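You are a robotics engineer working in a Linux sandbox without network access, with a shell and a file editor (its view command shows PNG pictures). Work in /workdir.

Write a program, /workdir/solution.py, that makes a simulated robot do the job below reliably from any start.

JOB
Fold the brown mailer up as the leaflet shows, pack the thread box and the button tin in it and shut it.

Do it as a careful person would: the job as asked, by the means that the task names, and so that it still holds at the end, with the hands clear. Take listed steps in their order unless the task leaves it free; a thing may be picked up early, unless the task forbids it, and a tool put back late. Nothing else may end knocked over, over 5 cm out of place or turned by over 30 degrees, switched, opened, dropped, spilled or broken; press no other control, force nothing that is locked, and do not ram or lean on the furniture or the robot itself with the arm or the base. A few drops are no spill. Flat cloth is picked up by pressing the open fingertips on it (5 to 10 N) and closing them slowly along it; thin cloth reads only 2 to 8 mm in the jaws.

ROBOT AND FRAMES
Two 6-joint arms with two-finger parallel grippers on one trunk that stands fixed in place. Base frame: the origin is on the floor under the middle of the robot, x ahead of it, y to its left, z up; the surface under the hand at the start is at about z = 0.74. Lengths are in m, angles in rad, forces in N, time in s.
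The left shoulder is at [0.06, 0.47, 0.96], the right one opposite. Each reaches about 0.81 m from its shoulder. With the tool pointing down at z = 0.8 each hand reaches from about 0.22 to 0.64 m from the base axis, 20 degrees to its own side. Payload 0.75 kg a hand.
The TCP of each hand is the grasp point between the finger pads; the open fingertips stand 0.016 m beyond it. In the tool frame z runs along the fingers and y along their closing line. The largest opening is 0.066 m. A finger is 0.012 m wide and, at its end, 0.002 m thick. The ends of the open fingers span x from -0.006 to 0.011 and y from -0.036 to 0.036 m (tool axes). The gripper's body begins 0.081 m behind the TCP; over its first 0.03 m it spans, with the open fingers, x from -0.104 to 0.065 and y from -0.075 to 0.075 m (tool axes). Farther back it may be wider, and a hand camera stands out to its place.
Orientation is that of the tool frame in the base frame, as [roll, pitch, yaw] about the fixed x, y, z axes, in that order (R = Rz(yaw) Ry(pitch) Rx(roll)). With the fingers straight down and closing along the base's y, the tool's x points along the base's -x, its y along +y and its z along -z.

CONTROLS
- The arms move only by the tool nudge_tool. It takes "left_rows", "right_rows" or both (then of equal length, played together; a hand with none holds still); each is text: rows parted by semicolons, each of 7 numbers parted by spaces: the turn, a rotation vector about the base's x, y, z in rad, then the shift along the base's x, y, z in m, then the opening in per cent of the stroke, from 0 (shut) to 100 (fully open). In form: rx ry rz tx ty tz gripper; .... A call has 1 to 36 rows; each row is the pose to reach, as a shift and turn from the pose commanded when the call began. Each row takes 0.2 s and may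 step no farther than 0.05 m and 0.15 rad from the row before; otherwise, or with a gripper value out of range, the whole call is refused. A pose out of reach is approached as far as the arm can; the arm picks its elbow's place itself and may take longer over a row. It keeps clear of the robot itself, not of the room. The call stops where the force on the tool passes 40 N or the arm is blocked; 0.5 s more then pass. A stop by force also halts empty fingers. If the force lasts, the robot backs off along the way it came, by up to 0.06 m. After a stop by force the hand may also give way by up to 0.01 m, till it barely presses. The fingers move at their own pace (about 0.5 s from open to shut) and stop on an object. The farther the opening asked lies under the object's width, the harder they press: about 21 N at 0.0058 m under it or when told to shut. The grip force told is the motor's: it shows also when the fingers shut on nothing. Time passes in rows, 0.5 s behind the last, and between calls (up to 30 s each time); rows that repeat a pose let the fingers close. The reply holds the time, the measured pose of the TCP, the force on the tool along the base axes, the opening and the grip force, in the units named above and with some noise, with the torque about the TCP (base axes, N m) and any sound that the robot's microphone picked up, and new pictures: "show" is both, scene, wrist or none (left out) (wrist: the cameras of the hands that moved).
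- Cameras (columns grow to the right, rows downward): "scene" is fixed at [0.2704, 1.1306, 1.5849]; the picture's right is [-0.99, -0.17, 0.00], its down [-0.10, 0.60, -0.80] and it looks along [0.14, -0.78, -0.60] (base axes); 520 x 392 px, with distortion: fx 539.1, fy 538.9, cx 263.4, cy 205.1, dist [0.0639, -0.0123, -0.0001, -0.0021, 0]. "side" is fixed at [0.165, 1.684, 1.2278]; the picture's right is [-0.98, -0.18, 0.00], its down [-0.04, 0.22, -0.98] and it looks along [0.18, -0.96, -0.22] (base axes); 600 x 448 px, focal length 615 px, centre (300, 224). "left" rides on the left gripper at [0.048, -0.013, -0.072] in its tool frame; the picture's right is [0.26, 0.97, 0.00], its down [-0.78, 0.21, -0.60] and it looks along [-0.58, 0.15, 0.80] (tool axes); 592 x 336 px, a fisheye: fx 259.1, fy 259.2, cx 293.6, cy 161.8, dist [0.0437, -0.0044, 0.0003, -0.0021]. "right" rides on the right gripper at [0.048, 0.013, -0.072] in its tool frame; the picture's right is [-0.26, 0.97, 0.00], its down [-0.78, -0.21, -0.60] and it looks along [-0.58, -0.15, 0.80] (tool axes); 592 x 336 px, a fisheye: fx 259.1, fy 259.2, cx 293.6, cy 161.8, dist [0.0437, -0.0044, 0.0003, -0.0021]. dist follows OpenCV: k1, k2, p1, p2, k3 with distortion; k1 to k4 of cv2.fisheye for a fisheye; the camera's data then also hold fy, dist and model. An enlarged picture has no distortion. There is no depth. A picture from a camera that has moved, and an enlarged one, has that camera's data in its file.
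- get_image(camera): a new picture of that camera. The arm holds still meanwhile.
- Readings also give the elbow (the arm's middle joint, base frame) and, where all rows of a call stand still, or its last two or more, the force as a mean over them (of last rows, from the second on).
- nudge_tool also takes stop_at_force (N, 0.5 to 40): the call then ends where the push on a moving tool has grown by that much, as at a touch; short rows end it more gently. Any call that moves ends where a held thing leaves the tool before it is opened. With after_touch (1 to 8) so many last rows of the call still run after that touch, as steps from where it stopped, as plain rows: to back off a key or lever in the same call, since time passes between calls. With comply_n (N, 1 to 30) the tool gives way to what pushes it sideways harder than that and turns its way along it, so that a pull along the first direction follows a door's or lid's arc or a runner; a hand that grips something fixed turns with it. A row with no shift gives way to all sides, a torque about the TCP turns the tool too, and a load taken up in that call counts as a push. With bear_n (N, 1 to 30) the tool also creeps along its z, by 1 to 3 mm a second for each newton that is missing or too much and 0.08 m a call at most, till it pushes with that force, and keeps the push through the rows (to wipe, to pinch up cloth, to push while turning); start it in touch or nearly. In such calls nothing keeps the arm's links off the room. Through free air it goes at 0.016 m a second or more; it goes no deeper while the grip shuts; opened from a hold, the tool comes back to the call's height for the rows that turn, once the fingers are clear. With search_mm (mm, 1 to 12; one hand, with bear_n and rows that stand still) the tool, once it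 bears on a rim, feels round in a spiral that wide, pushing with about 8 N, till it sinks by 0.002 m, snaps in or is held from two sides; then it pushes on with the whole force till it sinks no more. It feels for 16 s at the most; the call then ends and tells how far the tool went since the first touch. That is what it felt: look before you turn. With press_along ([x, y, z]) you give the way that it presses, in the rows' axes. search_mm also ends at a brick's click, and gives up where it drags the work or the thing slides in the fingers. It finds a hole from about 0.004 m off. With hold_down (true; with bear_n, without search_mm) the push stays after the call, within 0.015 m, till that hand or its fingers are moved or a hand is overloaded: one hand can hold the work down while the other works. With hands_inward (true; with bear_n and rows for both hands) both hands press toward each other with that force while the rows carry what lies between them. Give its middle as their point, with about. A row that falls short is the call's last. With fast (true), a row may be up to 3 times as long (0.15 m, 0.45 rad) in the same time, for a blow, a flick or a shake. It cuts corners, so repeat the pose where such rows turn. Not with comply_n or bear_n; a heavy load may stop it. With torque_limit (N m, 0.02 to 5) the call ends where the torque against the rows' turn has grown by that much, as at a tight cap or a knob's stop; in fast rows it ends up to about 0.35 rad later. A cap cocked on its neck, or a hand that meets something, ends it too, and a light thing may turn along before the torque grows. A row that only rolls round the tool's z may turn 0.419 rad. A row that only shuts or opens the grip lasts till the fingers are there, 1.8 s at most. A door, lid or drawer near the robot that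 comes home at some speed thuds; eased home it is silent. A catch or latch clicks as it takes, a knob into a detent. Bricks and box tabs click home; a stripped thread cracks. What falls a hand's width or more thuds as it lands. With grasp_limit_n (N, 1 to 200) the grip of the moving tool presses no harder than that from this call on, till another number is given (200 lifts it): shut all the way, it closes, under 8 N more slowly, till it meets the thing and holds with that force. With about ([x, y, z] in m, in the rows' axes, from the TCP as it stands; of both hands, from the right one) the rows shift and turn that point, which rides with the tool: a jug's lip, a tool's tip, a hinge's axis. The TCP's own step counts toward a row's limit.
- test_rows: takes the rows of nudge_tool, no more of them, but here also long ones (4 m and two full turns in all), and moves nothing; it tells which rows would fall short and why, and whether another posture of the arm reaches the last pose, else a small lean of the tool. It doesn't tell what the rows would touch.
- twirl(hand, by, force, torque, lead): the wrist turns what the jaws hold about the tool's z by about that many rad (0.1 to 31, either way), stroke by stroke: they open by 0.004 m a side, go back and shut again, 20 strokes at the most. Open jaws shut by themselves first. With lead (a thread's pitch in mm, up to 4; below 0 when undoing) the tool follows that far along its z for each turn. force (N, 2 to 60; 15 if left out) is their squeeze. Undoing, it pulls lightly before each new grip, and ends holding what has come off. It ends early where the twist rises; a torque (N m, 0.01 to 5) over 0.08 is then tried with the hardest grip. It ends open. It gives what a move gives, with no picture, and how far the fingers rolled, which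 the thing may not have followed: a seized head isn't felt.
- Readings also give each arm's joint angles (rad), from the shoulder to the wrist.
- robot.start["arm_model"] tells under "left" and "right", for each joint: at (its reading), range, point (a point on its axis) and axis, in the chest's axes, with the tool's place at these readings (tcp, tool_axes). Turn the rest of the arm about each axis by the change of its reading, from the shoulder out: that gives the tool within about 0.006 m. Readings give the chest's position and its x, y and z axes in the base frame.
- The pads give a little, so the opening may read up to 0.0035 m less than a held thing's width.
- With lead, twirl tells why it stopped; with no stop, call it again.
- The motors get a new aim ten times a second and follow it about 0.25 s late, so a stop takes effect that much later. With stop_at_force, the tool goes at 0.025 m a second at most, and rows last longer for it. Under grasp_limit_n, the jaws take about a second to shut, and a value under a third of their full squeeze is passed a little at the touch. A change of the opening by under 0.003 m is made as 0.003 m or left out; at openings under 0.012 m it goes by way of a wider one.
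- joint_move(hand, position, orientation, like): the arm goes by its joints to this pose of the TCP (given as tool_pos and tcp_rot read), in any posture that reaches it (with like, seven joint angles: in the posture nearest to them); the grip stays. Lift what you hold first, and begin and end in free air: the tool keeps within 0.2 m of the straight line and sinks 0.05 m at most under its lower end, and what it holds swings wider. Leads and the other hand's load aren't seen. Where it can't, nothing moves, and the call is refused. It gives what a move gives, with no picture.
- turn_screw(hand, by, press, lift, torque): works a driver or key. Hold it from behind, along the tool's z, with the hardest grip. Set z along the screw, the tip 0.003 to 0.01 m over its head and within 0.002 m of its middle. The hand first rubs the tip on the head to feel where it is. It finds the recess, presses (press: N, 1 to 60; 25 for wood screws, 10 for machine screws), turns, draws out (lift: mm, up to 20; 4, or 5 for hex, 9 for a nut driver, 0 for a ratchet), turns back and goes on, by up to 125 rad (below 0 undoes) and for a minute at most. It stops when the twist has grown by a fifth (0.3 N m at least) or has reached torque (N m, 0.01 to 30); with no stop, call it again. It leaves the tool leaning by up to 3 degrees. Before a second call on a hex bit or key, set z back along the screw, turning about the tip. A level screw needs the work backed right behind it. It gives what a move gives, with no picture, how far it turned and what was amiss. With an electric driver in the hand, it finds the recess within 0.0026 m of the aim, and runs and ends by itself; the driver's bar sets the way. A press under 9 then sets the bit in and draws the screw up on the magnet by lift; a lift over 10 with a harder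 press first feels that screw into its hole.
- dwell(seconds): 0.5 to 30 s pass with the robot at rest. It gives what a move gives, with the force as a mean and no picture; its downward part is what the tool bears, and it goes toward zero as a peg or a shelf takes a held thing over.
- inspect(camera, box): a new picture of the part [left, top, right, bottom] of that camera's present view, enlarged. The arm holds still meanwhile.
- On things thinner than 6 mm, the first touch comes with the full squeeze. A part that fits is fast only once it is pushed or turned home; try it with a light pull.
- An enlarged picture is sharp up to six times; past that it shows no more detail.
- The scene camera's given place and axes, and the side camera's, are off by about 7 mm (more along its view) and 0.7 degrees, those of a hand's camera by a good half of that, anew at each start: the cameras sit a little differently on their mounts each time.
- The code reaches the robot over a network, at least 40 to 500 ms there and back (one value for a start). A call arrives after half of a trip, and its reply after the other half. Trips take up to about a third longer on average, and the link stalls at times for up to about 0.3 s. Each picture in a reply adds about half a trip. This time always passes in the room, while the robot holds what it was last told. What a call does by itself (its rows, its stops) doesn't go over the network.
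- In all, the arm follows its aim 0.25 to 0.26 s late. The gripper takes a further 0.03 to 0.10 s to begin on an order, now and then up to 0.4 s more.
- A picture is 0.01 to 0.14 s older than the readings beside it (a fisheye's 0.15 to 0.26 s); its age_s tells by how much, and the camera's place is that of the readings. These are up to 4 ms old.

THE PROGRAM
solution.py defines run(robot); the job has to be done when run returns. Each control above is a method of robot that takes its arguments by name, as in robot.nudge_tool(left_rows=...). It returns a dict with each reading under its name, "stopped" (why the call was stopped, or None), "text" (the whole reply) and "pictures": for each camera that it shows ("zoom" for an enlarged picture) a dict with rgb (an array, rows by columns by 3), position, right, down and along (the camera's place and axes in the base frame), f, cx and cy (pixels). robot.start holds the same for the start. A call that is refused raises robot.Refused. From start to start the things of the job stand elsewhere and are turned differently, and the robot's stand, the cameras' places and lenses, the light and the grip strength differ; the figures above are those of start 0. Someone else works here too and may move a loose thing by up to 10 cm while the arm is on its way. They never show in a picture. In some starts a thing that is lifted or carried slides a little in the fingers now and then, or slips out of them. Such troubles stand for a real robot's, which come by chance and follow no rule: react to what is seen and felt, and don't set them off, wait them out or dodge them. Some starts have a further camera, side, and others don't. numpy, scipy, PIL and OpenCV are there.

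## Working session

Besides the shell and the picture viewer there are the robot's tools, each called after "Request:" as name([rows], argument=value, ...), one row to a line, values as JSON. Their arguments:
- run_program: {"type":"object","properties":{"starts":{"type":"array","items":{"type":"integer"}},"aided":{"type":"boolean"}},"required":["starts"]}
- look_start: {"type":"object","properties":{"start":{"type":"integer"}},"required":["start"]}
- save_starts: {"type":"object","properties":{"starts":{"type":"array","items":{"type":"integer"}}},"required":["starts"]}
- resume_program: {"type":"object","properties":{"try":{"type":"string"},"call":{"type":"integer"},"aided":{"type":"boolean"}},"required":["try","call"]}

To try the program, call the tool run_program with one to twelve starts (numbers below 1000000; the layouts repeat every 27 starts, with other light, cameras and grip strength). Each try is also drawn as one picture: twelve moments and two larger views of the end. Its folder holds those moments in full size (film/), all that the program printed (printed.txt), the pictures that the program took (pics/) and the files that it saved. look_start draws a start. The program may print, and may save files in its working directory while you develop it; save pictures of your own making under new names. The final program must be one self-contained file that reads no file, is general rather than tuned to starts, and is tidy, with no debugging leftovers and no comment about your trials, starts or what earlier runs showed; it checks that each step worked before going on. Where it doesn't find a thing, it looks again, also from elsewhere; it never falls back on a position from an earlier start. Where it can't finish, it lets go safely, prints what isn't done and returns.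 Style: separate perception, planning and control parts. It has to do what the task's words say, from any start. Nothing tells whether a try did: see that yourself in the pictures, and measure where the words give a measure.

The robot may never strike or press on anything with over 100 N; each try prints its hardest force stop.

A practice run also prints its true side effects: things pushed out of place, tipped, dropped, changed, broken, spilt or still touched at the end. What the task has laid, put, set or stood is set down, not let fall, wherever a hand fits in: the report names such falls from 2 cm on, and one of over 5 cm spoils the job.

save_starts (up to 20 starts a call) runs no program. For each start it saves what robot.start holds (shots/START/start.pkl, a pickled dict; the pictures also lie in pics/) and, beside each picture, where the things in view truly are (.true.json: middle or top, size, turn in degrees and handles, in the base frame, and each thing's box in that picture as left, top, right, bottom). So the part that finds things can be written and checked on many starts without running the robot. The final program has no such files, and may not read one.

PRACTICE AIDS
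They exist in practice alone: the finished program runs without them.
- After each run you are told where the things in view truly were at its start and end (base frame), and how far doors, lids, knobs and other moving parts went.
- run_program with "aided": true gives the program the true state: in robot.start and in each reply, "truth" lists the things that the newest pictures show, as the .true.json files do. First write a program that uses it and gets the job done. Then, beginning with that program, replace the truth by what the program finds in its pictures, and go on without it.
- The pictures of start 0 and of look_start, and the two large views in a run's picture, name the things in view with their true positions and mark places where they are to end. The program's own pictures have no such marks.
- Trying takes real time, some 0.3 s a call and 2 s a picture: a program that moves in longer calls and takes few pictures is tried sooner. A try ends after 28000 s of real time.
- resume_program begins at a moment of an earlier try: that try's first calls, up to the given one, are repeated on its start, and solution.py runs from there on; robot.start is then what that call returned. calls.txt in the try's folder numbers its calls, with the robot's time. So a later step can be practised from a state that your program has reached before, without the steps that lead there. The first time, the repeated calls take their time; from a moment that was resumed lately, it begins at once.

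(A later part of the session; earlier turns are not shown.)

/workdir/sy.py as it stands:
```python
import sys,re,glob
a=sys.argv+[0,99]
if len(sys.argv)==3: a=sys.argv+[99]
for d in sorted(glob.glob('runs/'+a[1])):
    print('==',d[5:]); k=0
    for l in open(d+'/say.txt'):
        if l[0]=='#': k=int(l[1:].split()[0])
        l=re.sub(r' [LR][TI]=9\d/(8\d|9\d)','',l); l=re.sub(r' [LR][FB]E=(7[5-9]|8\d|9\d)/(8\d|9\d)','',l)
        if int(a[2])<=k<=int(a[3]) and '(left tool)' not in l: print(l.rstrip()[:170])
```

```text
truly, parts that move: brown mailer right inner wall turns from 90 (shut) to 0 (open) degrees: -0 at the start, -0 to 112.6 on the way, 87.3 at the end; brown mailer front wall turns from 90 (shut) to 0 (open) degrees: 0 at the start, 0 to 146.1 on the way, 89.1 at the end; brown mailer right wall top turns from 90 (shut) to 0 (open) degrees: -0 at the start, -0 to 98.3 on the way, 92 at the end; brown mailer right front ear turns from 90 (shut) to 0 (open) degrees: -0 at the start, -21.6 to 146.6 on the way, 89.4 at the end; brown mailer left front ear turns from 90 (shut) to 0 (open) degrees: -0 at the start, -21.6 to 164.1 on the way, 89.4 at the end; brown mailer right outer wall turns from 90 (shut) to 0 (open) degrees: -0 at the start, -0.1 to 90.4 on the way, 89.5 at the end; brown mailer left outer wall turns from 90 (shut) to 0 (open) degrees: -0 at the start, -0 to 90.5 on the way, 89.5 at the end; brown mailer back wall turns from 90 (shut) to 0 (open) degrees: -0 at the start, -0 to 150.8 on the way, 91.3 at the end
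step 20 DONE

start 613: the program ran to its end; ended at 1116 s after 586 calls; force stops 0; side effects: none; picture: runs/102_start613/film.png
truly, at the start (base frame, m): brown mailer middle [0.311, 0.051, 0.741], turned -98.0 degrees; thread box middle [0.447, -0.294, 0.753], turned -50.0 degrees; brown mailer inside top [0.315, 0.05, 0.743], turned -98.0 degrees; button tin middle [0.386, -0.353, 0.752], turned -36.0 degrees; brown mailer back wall middle [0.392, 0.039, 0.741], turned to -0.0 degrees (shut 90.0, open 0.0); brown mailer left back ear middle [0.405, 0.146, 0.741], turned to 0.0 degrees (shut 90.0, open 0.0); brown mailer left outer wall middle [0.328, 0.168, 0.741], turned to -0.0 degrees (shut 90.0, open 0.0); brown mailer front wall middle [0.231, 0.062, 0.741], turned to 0.0 degrees (shut 90.0, open 0.0); brown mailer lid middle [0.47, 0.028, 0.741], turned to -0.0 degrees (shut 90.0, open 0.0); brown mailer right back ear middle [0.375, -0.067, 0.741], turned to 0.0 degrees (shut 90.0, open 0.0); brown mailer right outer wall middle [0.295, -0.066, 0.741], turned to -0.0 degrees (shut 90.0, open 0.0); brown mailer left wall top middle [0.332, 0.2, 0.741], turned to -0.0 degrees (shut 90.0, open 0.0); brown mailer left front ear middle [0.248, 0.168, 0.741], turned to -0.0 degrees (shut 90.0, open 0.0); brown mailer left lid wing middle [0.484, 0.126, 0.741], turned to 0.0 degrees (shut 90.0, open 0.0); brown mailer right front ear middle [0.218, -0.045, 0.741], turned to -0.0 degrees (shut 90.0, open 0.0); brown mailer right wall top middle [0.29, -0.099, 0.741], turned to -0.0 degrees (shut 90.0, open 0.0)
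truly, at the end (base frame, m): brown mailer middle [0.343, 0.076, 0.741], turned -87.0 degrees; thread box middle [0.346, 0.123, 0.752], turned -8.0 degrees; brown mailer inside top [0.347, 0.077, 0.743], turned -87.0 degrees; button tin middle [0.348, 0.056, 0.751], turned -95.0 degrees; brown mailer left wall top middle [0.339, 0.161, 0.8], turned to 94.1 degrees (shut 90.0, open 0.0); goods tray middle [0.418, -0.322, 0.746], turned -46.0 degrees; brown mailer left outer wall middle [0.339, 0.165, 0.771], turned to 89.6 degrees (shut 90.0, open 0.0); brown mailer left lid wing middle [0.34, 0.154, 0.777], turned to 89.0 degrees (shut 90.0, open 0.0); brown mailer left back ear middle [0.367, 0.163, 0.769], turned to 89.5 degrees (shut 90.0, open 0.0); brown mailer left inner wall middle [0.339, 0.158, 0.771], turned to 85.2 degrees (shut 90.0, open 0.0); brown mailer left front ear middle [0.309, 0.16, 0.77], turned to 89.4 degrees (shut 90.0, open 0.0); brown mailer lid middle [0.343, 0.076, 0.798], turned to 91.4 degrees (shut 90.0, open 0.0); brown mailer back wall middle [0.394, 0.079, 0.771], turned to 91.3 degrees (shut 90.0, open 0.0); brown mailer front wall middle [0.291, 0.074, 0.771], turned to 89.1 degrees (shut 90.0, open 0.0); brown mailer tuck flap middle [0.294, 0.074, 0.77], turned to 88.2 degrees (shut 90.0, open 0.0); brown mailer right wall top middle [0.347, -0.009, 0.801], turned to 90.3 degrees (shut 90.0, open 0.0)
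truly, parts that move: brown mailer back wall turns from 90 (shut) to 0 (open) degrees: -0 at the start, -0 to 151.5 on the way, 91.3 at the end; brown mailer left back ear turns from 90 (shut) to 0 (open) degrees: 0 at the start, -40.2 to 159.5 on the way, 89.5 at the end; brown mailer left outer wall turns from 90 (shut) to 0 (open) degrees: -0 at the start, -0 to 90.5 on the way, 89.6 at the end; brown mailer front wall turns from 90 (shut) to 0 (open) degrees: 0 at the start, 0 to 128.7 on the way, 89.1 at the end; brown mailer lid turns from 90 (shut) to 0 (open) degrees: -0 at the start, -1.8 to 91.4 on the way, 91.4 at the end; brown mailer right back ear turns from 90 (shut) to 0 (open) degrees: 0 at the start, -40.2 to 155 on the way, 89.5 at the end; brown mailer right outer wall turns from 90 (shut) to 0 (open) degrees: -0 at the start, -0 to 90.5 on the way, 89.5 at the end; brown mailer left wall top turns from 90 (shut) to 0 (open) degrees: -0 at the start, -0 to 98.3 on the way, 94.1 at the end
step 20 DONE

start 614: the program ran to its end; ended at 1082 s after 616 calls; force stops 0; side effects: none; picture: runs/102_start614/film.png
truly, at the start (base frame, m): brown mailer middle [0.335, 0.095, 0.741], turned -80.0 degrees; thread box middle [0.421, -0.202, 0.753], turned 24.0 degrees; brown mailer inside top [0.339, 0.095, 0.743], turned -80.0 degrees; button tin middle [0.461, -0.277, 0.752], turned 38.0 degrees; brown mailer front wall middle [0.256, 0.08, 0.741], turned to -0.0 degrees (shut 90.0, open 0.0); brown mailer back wall middle [0.415, 0.109, 0.741], turned to -0.0 degrees (shut 90.0, open 0.0); brown mailer left outer wall middle [0.314, 0.211, 0.741], turned to -0.0 degrees (shut 90.0, open 0.0); goods tray middle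 [0.44, -0.238, 0.746], turned 28.0 degrees; brown mailer right inner wall middle [0.367, -0.085, 0.741], turned to -0.0 degrees (shut 90.0, open 0.0); brown mailer left back ear middle [0.394, 0.214, 0.741], turned to 0.0 degrees (shut 90.0, open 0.0); brown mailer left front ear middle [0.238, 0.186, 0.741], turned to -0.0 degrees (shut 90.0, open 0.0); brown mailer right outer wall middle [0.356, -0.022, 0.741], turned to -0.0 degrees (shut 90.0, open 0.0); brown mailer left wall top middle [0.308, 0.243, 0.741], turned to -0.0 degrees (shut 90.0, open 0.0); brown mailer right back ear middle [0.432, 0.003, 0.741], turned to 0.0 degrees (shut 90.0, open 0.0); brown mailer right front ear middle [0.276, -0.025, 0.741], turned to -0.0 degrees (shut 90.0, open 0.0); brown mailer right wall top middle [0.362, -0.054, 0.741], turned to -0.0 degrees (shut 90.0, open 0.0)
truly, at the end (base frame, m): brown mailer middle [0.351, 0.078, 0.741], turned -89.0 degrees; thread box middle [0.357, 0.123, 0.752], turned 174.0 degrees; brown mailer inside top [0.355, 0.078, 0.743], turned -89.0 degrees; button tin middle [0.356, 0.056, 0.751], turned 36.0 degrees; brown mailer left wall top middle [0.349, 0.163, 0.8], turned to 94.3 degrees (shut 90.0, open 0.0); brown mailer left outer wall middle [0.349, 0.166, 0.771], turned to 89.6 degrees (shut 90.0, open 0.0); brown mailer left lid wing middle [0.35, 0.155, 0.777], turned to 89.0 degrees (shut 90.0, open 0.0); brown mailer left inner wall middle [0.349, 0.159, 0.771], turned to 85.0 degrees (shut 90.0, open 0.0); brown mailer left front ear middle [0.319, 0.162, 0.77], turned to 89.4 degrees (shut 90.0, open 0.0); brown mailer left back ear middle [0.377, 0.163, 0.769], turned to 89.5 degrees (shut 90.0, open 0.0); goods tray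 middle [0.44, -0.238, 0.746], turned 28.0 degrees; brown mailer lid middle [0.351, 0.078, 0.798], turned to 91.4 degrees (shut 90.0, open 0.0); brown mailer front wall middle [0.299, 0.076, 0.771], turned to 89.2 degrees (shut 90.0, open 0.0); brown mailer back wall middle [0.402, 0.079, 0.771], turned to 91.2 degrees (shut 90.0, open 0.0); brown mailer tuck flap middle [0.302, 0.077, 0.77], turned to 88.1 degrees (shut 90.0, open 0.0); brown mailer right wall top middle [0.353, -0.007, 0.8], turned to 93.6 degrees (shut 90.0, open 0.0)
truly, parts that move: brown mailer front wall turns from 90 (shut) to 0 (open) degrees: -0 at the start, -0 to 146.6 on the way, 89.2 at the end; brown mailer back wall turns from 90 (shut) to 0 (open) degrees: -0 at the start, -0.1 to 150 on the way, 91.2 at the end; brown mailer left outer wall turns from 90 (shut) to 0 (open) degrees: -0 at the start, -0 to 90.5 on the way, 89.6 at the end; brown mailer right inner wall turns from 90 (shut) to 0 (open) degrees: -0 at the start, -0 to 110.6 on the way, 85.7 at the end; brown mailer left back ear turns from 90 (shut) to 0 (open) degrees: 0 at the start, -34.3 to 159.7 on the way, 89.5 at the end; brown mailer left front ear turns from 90 (shut) to 0 (open) degrees: -0 at the start, -23.2 to 161.8 on the way, 89.4 at the end; brown mailer right outer wall turns from 90 (shut) to 0 (open) degrees: -0 at the start, -0 to 90.4 on the way, 89.5 at the end; brown mailer left wall top turns from 90 (shut) to 0 (open) degrees: -0 at the start, -0 to 98.4 on the way, 94.3 at the end
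step 20 DONE

start 615: the program ran to its end; ended at 1199 s after 515 calls; force stops 0; side effects: none; picture: runs/102_start615/film.png
truly, at the start (base frame, m): brown mailer middle [0.354, 0.165, 0.741], turned -96.0 degrees; thread box middle [0.458, -0.237, 0.753], turned -174.0 degrees; brown mailer inside top [0.358, 0.164, 0.743], turned -96.0 degrees; button tin middle [0.443, -0.153, 0.752], turned -160.0 degrees; brown mailer right inner wall middle [0.336, -0.017, 0.741], turned to -0.0 degrees (shut 90.0, open 0.0); brown mailer back wall middle [0.435, 0.157, 0.741], turned to -0.0 degrees (shut 90.0, open 0.0); brown mailer left outer wall middle [0.366, 0.282, 0.741], turned to -0.0 degrees (shut 90.0, open 0.0); brown mailer front wall middle [0.274, 0.173, 0.741], turned to 0.0 degrees (shut 90.0, open 0.0); brown mailer left back ear middle [0.444, 0.264, 0.741], turned to 0.0 degrees (shut 90.0, open 0.0); brown mailer right wall top middle [0.339, 0.015, 0.741], turned to -0.0 degrees (shut 90.0, open 0.0); brown mailer left wall top middle [0.369, 0.315, 0.741], turned to -0.0 degrees (shut 90.0, open 0.0); brown mailer left front ear middle [0.286, 0.28, 0.741], turned to -0.0 degrees (shut 90.0, open 0.0); brown mailer right outer wall middle [0.342, 0.047, 0.741], turned to -0.0 degrees (shut 90.0, open 0.0); brown mailer lid middle [0.514, 0.149, 0.741], turned to -0.0 degrees (shut 90.0, open 0.0); brown mailer right back ear middle [0.423, 0.05, 0.741], turned to 0.0 degrees (shut 90.0, open 0.0); brown mailer left inner wall middle [0.372, 0.347, 0.741], turned to -0.0 degrees (shut 90.0, open 0.0)
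truly, at the end (base frame, m): brown mailer middle [0.343, 0.083, 0.741], turned -86.0 degrees; thread box middle [0.346, 0.128, 0.752], turned 172.0 degrees; brown mailer inside top [0.347, 0.083, 0.743], turned -86.0 degrees; button tin middle [0.351, 0.06, 0.751], turned -150.0 degrees; brown mailer left wall top middle [0.338, 0.168, 0.801], turned to 85.6 degrees (shut 90.0, open 0.0); brown mailer left outer wall middle [0.338, 0.171, 0.771], turned to 89.5 degrees (shut 90.0, open 0.0); brown mailer left lid wing middle [0.339, 0.16, 0.777], turned to 89.1 degrees (shut 90.0, open 0.0); brown mailer left inner wall middle [0.338, 0.164, 0.772], turned to 93.7 degrees (shut 90.0, open 0.0); brown mailer left back ear middle [0.366, 0.17, 0.769], turned to 89.5 degrees (shut 90.0, open 0.0); brown mailer left front ear middle [0.308, 0.166, 0.77], turned to 89.4 degrees (shut 90.0, open 0.0); goods tray middle [0.451, -0.197, 0.746], turned -170.0 degrees; brown mailer lid middle [0.344, 0.083, 0.798], turned to 91.4 degrees (shut 90.0, open 0.0); brown mailer back wall middle [0.394, 0.086, 0.771], turned to 91.3 degrees (shut 90.0, open 0.0); brown mailer tuck flap middle [0.295, 0.08, 0.77], turned to 88.2 degrees (shut 90.0, open 0.0); brown mailer front wall middle [0.292, 0.08, 0.771], turned to 89.1 degrees (shut 90.0, open 0.0); brown mailer right wall top middle [0.349, -0.002, 0.8], turned to 93.8 degrees (shut 90.0, open 0.0)
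truly, parts that move: brown mailer right inner wall turns from 90 (shut) to 0 (open) degrees: -0 at the start, -0 to 111.1 on the way, 85.4 at the end; brown mailer back wall turns from 90 (shut) to 0 (open) degrees: -0 at the start, -0 to 149.9 on the way, 91.3 at the end; brown mailer left outer wall turns from 90 (shut) to 0 (open) degrees: -0 at the start, -0 to 90.5 on the way, 89.5 at the end; brown mailer front wall turns from 90 (shut) to 0 (open) degrees: 0 at the start, 0 to 146.2 on the way, 89.1 at the end; brown mailer left back ear turns from 90 (shut) to 0 (open) degrees: 0 at the start, -34.5 to 157.3 on the way, 89.5 at the end; brown mailer right wall top turns from 90 (shut) to 0 (open) degrees: -0 at the start, -0 to 98 on the way, 93.8 at the end; brown mailer left wall top turns from 90 (shut) to 0 (open) degrees: -0 at the start, -0 to 98.2 on the way, 85.6 at the end; brown mailer left front ear turns from 90 (shut) to 0 (open) degrees: -0 at the start, -22.2 to 159.3 on the way, 89.4 at the end
step 20 DONE

start 616: the program ran to its end; ended at 1041 s after 572 calls; force stops 0; side effects: none; picture: runs/102_start616/film.png
truly, at the start (base frame, m): brown mailer middle [0.286, 0.148, 0.741], turned -94.0 degrees; thread box middle [0.415, -0.281, 0.753], turned 105.0 degrees; brown mailer inside top [0.29, 0.147, 0.743], turned -94.0 degrees; button tin middle [0.495, -0.253, 0.752], turned 119.0 degrees; brown mailer right outer wall middle [0.279, 0.03, 0.741], turned to -0.0 degrees (shut 90.0, open 0.0); brown mailer right wall top middle [0.277, -0.003, 0.741], turned to -0.0 degrees (shut 90.0, open 0.0); brown mailer right front ear middle [0.2, 0.045, 0.741], turned to -0.0 degrees (shut 90.0, open 0.0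); brown mailer right back ear middle [0.359, 0.036, 0.741], turned to 0.0 degrees (shut 90.0, open 0.0); brown mailer front wall middle [0.205, 0.153, 0.741], turned to -0.0 degrees (shut 90.0, open 0.0); brown mailer back wall middle [0.367, 0.143, 0.741], turned to -0.0 degrees (shut 90.0, open 0.0); brown mailer right inner wall middle [0.275, -0.035, 0.741], turned to -0.0 degrees (shut 90.0, open 0.0); brown mailer right lid wing middle [0.44, 0.039, 0.741], turned to 0.0 degrees (shut 90.0, open 0.0); brown mailer lid middle [0.446, 0.138, 0.741], turned to -0.0 degrees (shut 90.0, open 0.0); goods tray middle [0.453, -0.268, 0.746], turned 109.0 degrees; brown mailer left outer wall middle [0.293, 0.266, 0.741], turned to -0.0 degrees (shut 90.0, open 0.0); brown mailer left front ear middle [0.213, 0.26, 0.741], turned to -0.0 degrees (shut 90.0, open 0.0)
truly, at the end (base frame, m): brown mailer middle [0.347, 0.088, 0.741], turned -89.0 degrees; thread box middle [0.353, 0.133, 0.752], turned -8.0 degrees; brown mailer inside top [0.351, 0.088, 0.743], turned -89.0 degrees; button tin middle [0.348, 0.066, 0.751], turned 119.0 degrees; brown mailer left wall top middle [0.346, 0.173, 0.8], turned to 91.4 degrees (shut 90.0, open 0.0); brown mailer left outer wall middle [0.346, 0.177, 0.771], turned to 89.5 degrees (shut 90.0, open 0.0); brown mailer left lid wing middle [0.347, 0.166, 0.777], turned to 89.0 degrees (shut 90.0, open 0.0); brown mailer left inner wall middle [0.346, 0.17, 0.772], turned to 87.9 degrees (shut 90.0, open 0.0); brown mailer left front ear middle [0.317, 0.173, 0.77], turned to 89.4 degrees (shut 90.0, open 0.0); brown mailer left back ear middle [0.374, 0.174, 0.769], turned to 89.5 degrees (shut 90.0, open 0.0); goods tray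 middle [0.453, -0.268, 0.746], turned 109.0 degrees; brown mailer lid middle [0.348, 0.088, 0.798], turned to 91.4 degrees (shut 90.0, open 0.0); brown mailer back wall middle [0.398, 0.089, 0.771], turned to 91.3 degrees (shut 90.0, open 0.0); brown mailer front wall middle [0.295, 0.087, 0.771], turned to 89.1 degrees (shut 90.0, open 0.0); brown mailer tuck flap middle [0.298, 0.087, 0.77], turned to 88.2 degrees (shut 90.0, open 0.0); brown mailer right wall top middle [0.349, 0.003, 0.801], turned to 89.5 degrees (shut 90.0, open 0.0)
truly, parts that move: brown mailer right outer wall turns from 90 (shut) to 0 (open) degrees: -0 at the start, -0 to 90.5 on the way, 89.5 at the end; brown mailer right wall top turns from 90 (shut) to 0 (open) degrees: -0 at the start, -0 to 98.1 on the way, 89.5 at the end; brown mailer right front ear turns from 90 (shut) to 0 (open) degrees: -0 at the start, -17.1 to 145.6 on the way, 89.4 at the end; brown mailer right back ear turns from 90 (shut) to 0 (open) degrees: 0 at the start, -44.6 to 152.8 on the way, 89.5 at the end; brown mailer front wall turns from 90 (shut) to 0 (open) degrees: -0 at the start, -0 to 144.3 on the way, 89.1 at the end; brown mailer back wall turns from 90 (shut) to 0 (open) degrees: -0 at the start, -0 to 152.6 on the way, 91.3 at the end; brown mailer right inner wall turns from 90 (shut) to 0 (open) degrees: -0 at the start, -0 to 113.1 on the way, 89.8 at the end; brown mailer right lid wing turns from 90 (shut) to 0 (open) degrees: 0 at the start, -12.5 to 150.8 on the way, 89 at the end
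step 20 DONE

start 617: the program ran to its end; ended at 1056 s after 579 calls; force stops 0; side effects: none; picture: runs/102_start617/film.png
truly, at the start (base frame, m): brown mailer middle [0.25, 0.172, 0.741], turned -102.0 degrees; thread box middle [0.335, -0.087, 0.753], turned 9.0 degrees; brown mailer inside top [0.254, 0.171, 0.743], turned -102.0 degrees; button tin middle [0.354, -0.17, 0.752], turned 23.0 degrees; goods tray middle [0.344, -0.126, 0.746], turned 13.0 degrees; brown mailer right lid wing middle [0.387, 0.042, 0.741], turned to 0.0 degrees (shut 90.0, open 0.0); brown mailer right back ear middle [0.306, 0.05, 0.741], turned to 0.0 degrees (shut 90.0, open 0.0); brown mailer left back ear middle [0.351, 0.26, 0.741], turned to 0.0 degrees (shut 90.0, open 0.0); brown mailer back wall middle [0.33, 0.155, 0.741], turned to -0.0 degrees (shut 90.0, open 0.0); brown mailer right inner wall middle [0.212, -0.007, 0.741], turned to -0.0 degrees (shut 90.0, open 0.0); brown mailer left lid wing middle [0.428, 0.235, 0.741], turned to 0.0 degrees (shut 90.0, open 0.0); brown mailer lid middle [0.407, 0.138, 0.741], turned to -0.0 degrees (shut 90.0, open 0.0); brown mailer right wall top middle [0.219, 0.024, 0.741], turned to -0.0 degrees (shut 90.0, open 0.0); brown mailer left outer wall middle [0.275, 0.287, 0.741], turned to -0.0 degrees (shut 90.0, open 0.0); brown mailer right outer wall middle [0.226, 0.056, 0.741], turned to -0.0 degrees (shut 90.0, open 0.0); brown mailer left wall top middle [0.282, 0.319, 0.741], turned to -0.0 degrees (shut 90.0, open 0.0)
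truly, at the end (base frame, m): brown mailer middle [0.349, 0.098, 0.741], turned -88.0 degrees; thread box middle [0.353, 0.137, 0.752], turned -12.0 degrees; brown mailer inside top [0.353, 0.098, 0.743], turned -88.0 degrees; button tin middle [0.351, 0.072, 0.751], turned 19.0 degrees; brown mailer left wall top middle [0.346, 0.183, 0.801], turned to 86.1 degrees (shut 90.0, open 0.0); brown mailer left outer wall middle [0.346, 0.186, 0.771], turned to 89.5 degrees (shut 90.0, open 0.0); brown mailer left lid wing middle [0.348, 0.175, 0.777], turned to 89.0 degrees (shut 90.0, open 0.0); brown mailer left inner wall middle [0.347, 0.179, 0.772], turned to 93.2 degrees (shut 90.0, open 0.0); brown mailer left front ear middle [0.317, 0.182, 0.77], turned to 89.4 degrees (shut 90.0, open 0.0); brown mailer left back ear middle [0.375, 0.184, 0.769], turned to 89.5 degrees (shut 90.0, open 0.0); brown mailer lid middle [0.35, 0.098, 0.798], turned to 91.4 degrees (shut 90.0, open 0.0); goods tray middle [0.344, -0.126, 0.746], turned 13.0 degrees; brown mailer back wall middle [0.4, 0.099, 0.771], turned to 91.3 degrees (shut 90.0, open 0.0); yellow t-shirt middle [0.583, -0.401, 0.772], its own corners (two of the hem, then the upper outer ends) [[0.504, -0.405, 0.741], [0.576, -0.397, 0.741], [0.632, -0.499, 0.741], [0.528, -0.324, 0.741]], the middle of its top edge [0.667, -0.423, 0.745], 21% lying open; brown mailer front wall middle [0.297, 0.096, 0.771], turned to 89.1 degrees (shut 90.0, open 0.0); brown mailer tuck flap middle [0.3, 0.096, 0.77], turned to 88.2 degrees (shut 90.0, open 0.0)
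truly, parts that move: brown mailer right lid wing turns from 90 (shut) to 0 (open) degrees: 0 at the start, -10.3 to 154.6 on the way, 91.5 at the end; brown mailer right back ear turns from 90 (shut) to 0 (open) degrees: 0 at the start, -34.3 to 154.3 on the way, 89.5 at the end; brown mailer left back ear turns from 90 (shut) to 0 (open) degrees: 0 at the start, -34.3 to 159.4 on the way, 89.5 at the end; brown mailer back wall turns from 90 (shut) to 0 (open) degrees: -0 at the start, -0 to 150 on the way, 91.3 at the end; brown mailer right inner wall turns from 90 (shut) to 0 (open) degrees: -0 at the start, -0 to 110.3 on the way, 85.3 at the end; brown mailer left lid wing turns from 90 (shut) to 0 (open) degrees: 0 at the start, -1.7 to 149.5 on the way, 89 at the end; brown mailer lid turns from 90 (shut) to 0 (open) degrees: -0 at the start, -2.1 to 91.4 on the way, 91.4 at the end; brown mailer right wall top turns from 90 (shut) to 0 (open) degrees: -0 at the start, -0 to 98.4 on the way, 93.9 at the end
step 20 DONE

start 618: the program ran to its end; ended at 1169 s after 547 calls; force stops 0; side effects: none; picture: runs/102_start618/film.png
truly, at the start (base frame, m): brown mailer middle [0.353, 0.152, 0.741], turned -70.0 degrees; thread box middle [0.495, -0.186, 0.753], turned -163.0 degrees; brown mailer inside top [0.357, 0.153, 0.743], turned -70.0 degrees; button tin middle [0.464, -0.107, 0.752], turned -149.0 degrees; brown mailer right inner wall middle [0.414, -0.021, 0.741], turned to -0.0 degrees (shut 90.0, open 0.0); brown mailer right wall top middle [0.403, 0.009, 0.741], turned to -0.0 degrees (shut 90.0, open 0.0); brown mailer right front ear middle [0.314, 0.024, 0.741], turned to -0.0 degrees (shut 90.0, open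 0.0); brown mailer right outer wall middle [0.392, 0.04, 0.741], turned to -0.0 degrees (shut 90.0, open 0.0); goods tray middle [0.481, -0.149, 0.746], turned -159.0 degrees; brown mailer left outer wall middle [0.314, 0.263, 0.741], turned to -0.0 degrees (shut 90.0, open 0.0); brown mailer left back ear middle [0.392, 0.28, 0.741], turned to 0.0 degrees (shut 90.0, open 0.0); brown mailer back wall middle [0.429, 0.179, 0.741], turned to -0.0 degrees (shut 90.0, open 0.0); brown mailer left wall top middle [0.303, 0.294, 0.741], turned to -0.0 degrees (shut 90.0, open 0.0); brown mailer right back ear middle [0.464, 0.077, 0.741], turned to 0.0 degrees (shut 90.0, open 0.0); brown mailer left front ear middle [0.242, 0.226, 0.741], turned to -0.0 degrees (shut 90.0, open 0.0); brown mailer left inner wall middle [0.292, 0.324, 0.741], turned to -0.0 degrees (shut 90.0, open 0.0)
truly, at the end (base frame, m): brown mailer middle [0.356, 0.09, 0.741], turned -90.0 degrees; thread box middle [0.362, 0.138, 0.752], turned 171.0 degrees; brown mailer inside top [0.36, 0.09, 0.743], turned -90.0 degrees; button tin middle [0.358, 0.064, 0.751], turned 149.0 degrees; brown mailer left wall top middle [0.356, 0.175, 0.801], turned to 88.9 degrees (shut 90.0, open 0.0); brown mailer left outer wall middle [0.356, 0.179, 0.771], turned to 89.5 degrees (shut 90.0, open 0.0); brown mailer left lid wing middle [0.357, 0.167, 0.777], turned to 89.0 degrees (shut 90.0, open 0.0); brown mailer left inner wall middle [0.356, 0.172, 0.772], turned to 90.4 degrees (shut 90.0, open 0.0); brown mailer left front ear middle [0.327, 0.175, 0.77], turned to 89.4 degrees (shut 90.0, open 0.0); brown mailer left back ear middle [0.385, 0.175, 0.769], turned to 89.5 degrees (shut 90.0, open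 0.0); brown mailer lid middle [0.356, 0.09, 0.798], turned to 91.4 degrees (shut 90.0, open 0.0); brown mailer front wall middle [0.304, 0.09, 0.771], turned to 89.1 degrees (shut 90.0, open 0.0); brown mailer back wall middle [0.407, 0.09, 0.771], turned to 91.3 degrees (shut 90.0, open 0.0); brown mailer tuck flap middle [0.307, 0.09, 0.77], turned to 88.2 degrees (shut 90.0, open 0.0); goods tray middle [0.481, -0.149, 0.746], turned -159.0 degrees; brown mailer right wall top middle [0.356, 0.005, 0.8], turned to 92.1 degrees (shut 90.0, open 0.0)
truly, parts that move: brown mailer right inner wall turns from 90 (shut) to 0 (open) degrees: -0 at the start, -0 to 110.2 on the way, 87.2 at the end; brown mailer right wall top turns from 90 (shut) to 0 (open) degrees: -0 at the start, -0 to 98.2 on the way, 92.1 at the end; brown mailer right front ear turns from 90 (shut) to 0 (open) degrees: -0 at the start, -20.1 to 148.4 on the way, 89.4 at the end; brown mailer right outer wall turns from 90 (shut) to 0 (open) degrees: -0 at the start, -0 to 90.4 on the way, 89.5 at the end; brown mailer left outer wall turns from 90 (shut) to 0 (open) degrees: -0 at the start, -0 to 90.5 on the way, 89.5 at the end; brown mailer left back ear turns from 90 (shut) to 0 (open) degrees: 0 at the start, -32.6 to 158.5 on the way, 89.5 at the end; brown mailer back wall turns from 90 (shut) to 0 (open) degrees: -0 at the start, -0 to 149.5 on the way, 91.3 at the end; brown mailer left wall top turns from 90 (shut) to 0 (open) degrees: -0 at the start, -0 to 98.2 on the way, 88.9 at the end
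step 20 DONE

start 619: the program ran to its end; ended at 1212 s after 564 calls; force stops 0; side effects: none; picture: runs/102_start619/film.png
truly, at the start (base frame, m): brown mailer middle [0.31, 0.174, 0.741], turned -84.0 degrees; thread box middle [0.39, -0.185, 0.753], turned -107.0 degrees; brown mailer inside top [0.314, 0.175, 0.743], turned -84.0 degrees; button tin middle [0.307, -0.165, 0.752], turned -93.0 degrees; goods tray middle [0.351, -0.176, 0.746], turned -103.0 degrees; brown mailer left back ear middle [0.378, 0.289, 0.741], turned to 0.0 degrees (shut 90.0, open 0.0); brown mailer left outer wall middle [0.298, 0.292, 0.741], turned to -0.0 degrees (shut 90.0, open 0.0); brown mailer back wall middle [0.391, 0.183, 0.741], turned to -0.0 degrees (shut 90.0, open 0.0); brown mailer left wall top middle [0.295, 0.324, 0.741], turned to -0.0 degrees (shut 90.0, open 0.0); brown mailer left lid wing middle [0.46, 0.289, 0.741], turned to 0.0 degrees (shut 90.0, open 0.0); brown mailer left inner wall middle [0.291, 0.356, 0.741], turned to -0.0 degrees (shut 90.0, open 0.0); brown mailer left front ear middle [0.22, 0.273, 0.741], turned to -0.0 degrees (shut 90.0, open 0.0); brown mailer right inner wall middle [0.329, -0.008, 0.741], turned to -0.0 degrees (shut 90.0, open 0.0); brown mailer front wall middle [0.23, 0.166, 0.741], turned to 0.0 degrees (shut 90.0, open 0.0); brown mailer lid middle [0.47, 0.191, 0.741], turned to -0.0 degrees (shut 90.0, open 0.0); brown mailer right wall top middle [0.326, 0.024, 0.741], turned to -0.0 degrees (shut 90.0, open 0.0)
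truly, at the end (base frame, m): brown mailer middle [0.363, 0.101, 0.741], turned -90.0 degrees; thread box middle [0.368, 0.15, 0.752], turned 172.0 degrees; brown mailer inside top [0.367, 0.101, 0.743], turned -90.0 degrees; button tin middle [0.366, 0.074, 0.751], turned 177.0 degrees; brown mailer left lid wing middle [0.413, 0.2, 0.851], turned to 6.9 degrees (shut 90.0, open 0.0); brown mailer right lid wing middle [0.417, 0.003, 0.851], turned to -0.3 degrees (shut 90.0, open 0.0); brown mailer left wall top middle [0.363, 0.186, 0.801], turned to 84.4 degrees (shut 90.0, open 0.0); brown mailer right inner wall middle [0.364, -0.018, 0.792], turned to 63.7 degrees (shut 90.0, open 0.0); brown mailer right wall top middle [0.364, -0.041, 0.771], turned to 52.9 degrees (shut 90.0, open 0.0); brown mailer tuck flap middle [0.417, 0.101, 0.926], turned to 0.6 degrees (shut 90.0, open 0.0); brown mailer left front ear middle [0.334, 0.186, 0.77], turned to 89.4 degrees (shut 90.0, open 0.0); brown mailer left outer wall middle [0.363, 0.19, 0.771], turned to 89.5 degrees (shut 90.0, open 0.0); brown mailer left inner wall middle [0.363, 0.183, 0.772], turned to 94.9 degrees (shut 90.0, open 0.0); brown mailer right front ear middle [0.335, 0.014, 0.77], turned to 85.5 degrees (shut 90.0, open 0.0); goods tray middle [0.351, -0.176, 0.746], turned -103.0 degrees; brown mailer left back ear middle [0.392, 0.186, 0.77], turned to 89.4 degrees (shut 90.0, open 0.0)
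truly, parts that move: brown mailer left back ear turns from 90 (shut) to 0 (open) degrees: 0 at the start, -30.6 to 153.4 on the way, 89.4 at the end; brown mailer left outer wall turns from 90 (shut) to 0 (open) degrees: -0 at the start, -0 to 90.4 on the way, 89.5 at the end; brown mailer back wall turns from 90 (shut) to 0 (open) degrees: -0 at the start, -0 to 149 on the way, 89.2 at the end; brown mailer left wall top turns from 90 (shut) to 0 (open) degrees: -0 at the start, -0 to 92.3 on the way, 84.4 at the end; brown mailer left lid wing turns from 90 (shut) to 0 (open) degrees: 0 at the start, 0 to 13.4 on the way, 6.9 at the end; brown mailer left inner wall turns from 90 (shut) to 0 (open) degrees: -0 at the start, -0.1 to 112.8 on the way, 94.9 at the end; brown mailer left front ear turns from 90 (shut) to 0 (open) degrees: -0 at the start, -18.5 to 157.1 on the way, 89.4 at the end; brown mailer right inner wall turns from 90 (shut) to 0 (open) degrees: -0 at the start, -0 to 108.9 on the way, 63.7 at the end
step 15 FAILURE Failure the fingers shut on nothing experiment:2314 go:2288 carry_out:2137
```

```bash
cd /workdir; for s in 610 611 612 613 614 615 616 617 618 619; do echo "== $s $(grep -h RECOVER runs/102_start$s/say.txt | grep -c injected) inj; other: $(grep -h RECOVER runs/102_start$s/say.txt | grep -v injected | cut -c9-50 | tr '\n' ';')"; done; python3 sy.py 102_start619 8 12 | cut -c1-150 | head -50; python3 ev.py -c c17b | cut -c1-400
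```

```text
== 610 3 inj; other: 
== 611 3 inj; other: 
== 612 3 inj; other: 
== 613 3 inj; other: 
== 614 3 inj; other: 
== 615 3 inj; other: 
== 616 3 inj; other: 
== 617 3 inj; other: 
== 618 3 inj; other: 
== 619 3 inj; other: [483] the fingers shut on nothing prepare:;[511] the fingers shut on nothing prepare:;[522] the fingers shut on nothing prepare:;[554] the fingers shut on nothing prepare:;
== 102_start619
#8 [276] t567 raise the right side
 O[288] q0.93 (371 218 y-0) d(-7 3 1)  RO=50/?
#9 [288] t591 roll the right side in
 O[292] q0.97 (356 93 y0) d(-6 4 0)
 O[299] q0.99 (354 94 y-0) d(-7 5 -0)  back=89/89
  > loosen_side [306]
 RECOVER[307] injected 5/6 roll_side:2020 squeeze_side:1640 give_up:1239
 O[319] q0.98 (356 97 y1) d(-6 2 0)  front=89/? back=90/? RO=90/90 RT=84/70 RI=96/108
#10 [319] t662 raise the left side
 O[328] q0.99 (357 94 y1) d(-6 2 1)  RT=84/70 RI=96/107
  > lay_wing_back [328]
 O[346] q0.53 (361 99 y2) d(-5 7 0)  LO=52/? LW=0/7 RO=90/76 RT=84/46 RI=96/74
 O[348] q0.67 (361 96 y2) d(-5 4 0)  LO=50/49 LW=1/7 RO=90/76 RT=84/46 RI=96/74
 O[350] q0.70 (359 95 y2) d(-7 3 0)  LO=50/49 LW=1/7 RO=90/76 RT=84/46 RI=96/74
#11 [350] t722 roll the left side in
  [359] heard click
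 O[369] q0.61 (358 91 y3) d(-8 1 1)  LO=90/? LT=84/84 LW=1/7 RO=90/77 RT=84/46 RI=96/74
 O[371] q0.69 (359 92 y3) d(-7 2 1)  LO=90/? LT=84/84 LW=1/7 RO=90/77 RT=84/46 RI=96/74
 O[373] q0.71 (358 91 y3) d(-8 1 1)  LO=90/? LT=84/84 LW=2/7 RO=90/77 RT=84/46 RI=96/74
#12 [373] t778 pack the thread box
 O[380] q0.71 (355 56 y6) d(-6 3 1)  RO=90/51 RT=84/50 RI=96/64
 O[384] q0.72 (355 56 y6) d(-6 3 1)  RO=90/51 RT=84/50 RI=96/64
 O[388] q0.77 (355 56 y6) d(-6 3 1)  RO=90/51 RT=84/50 RI=96/64
 G[391] thread box q0.55 uv(7 -240) z753 t0 d(-4 2 -0)
 G[393] thread box q1.08 uv(5 -241) z753 t0 d(-5 2 0)
 G[396] thread box q1.05 uv(6 -240) z753 t0 d(-5 3 -0)
 O[404] q0.70 (354 56 y5) d(-7 3 0)  RO=90/51 RT=84/50 RI=96/64
 O[406] q0.79 (354 56 y6) d(-7 3 1)  RO=90/51 RT=84/50 RI=96/64
 O[421] q0.76 (355 54 y6) d(-6 3 -0)  RO=90/40 RT=84/52 RI=96/63
 G[421] thread box q1.08 uv(-1 -27) z752 t0 d(-6 1 1)
c17b 1002 q pct [66. 72. 78. 87. 95.] n<.72 10 err50/95/max [[0.6, 0.6, 0.3], [2.3, 3.3, 0.7], [8.8, 7.2, 1.4]]
  angles: 544:19 RFE=74/83 547:18 RFE=73/83 548:3 front=21/16 550:4 front=23/18 552:16 LFE=78/90 553:3 front=25/15 562:19 RFE=0/86 564:3 front=23/18 328:19 RFE=78/88 332:3 front=22/17 333:18 RFE=73/82 334:18 RFE=75/86 337:20 RFE=74/83 339:21 RFE=71/83
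  low: 332:40#10 0.66
```

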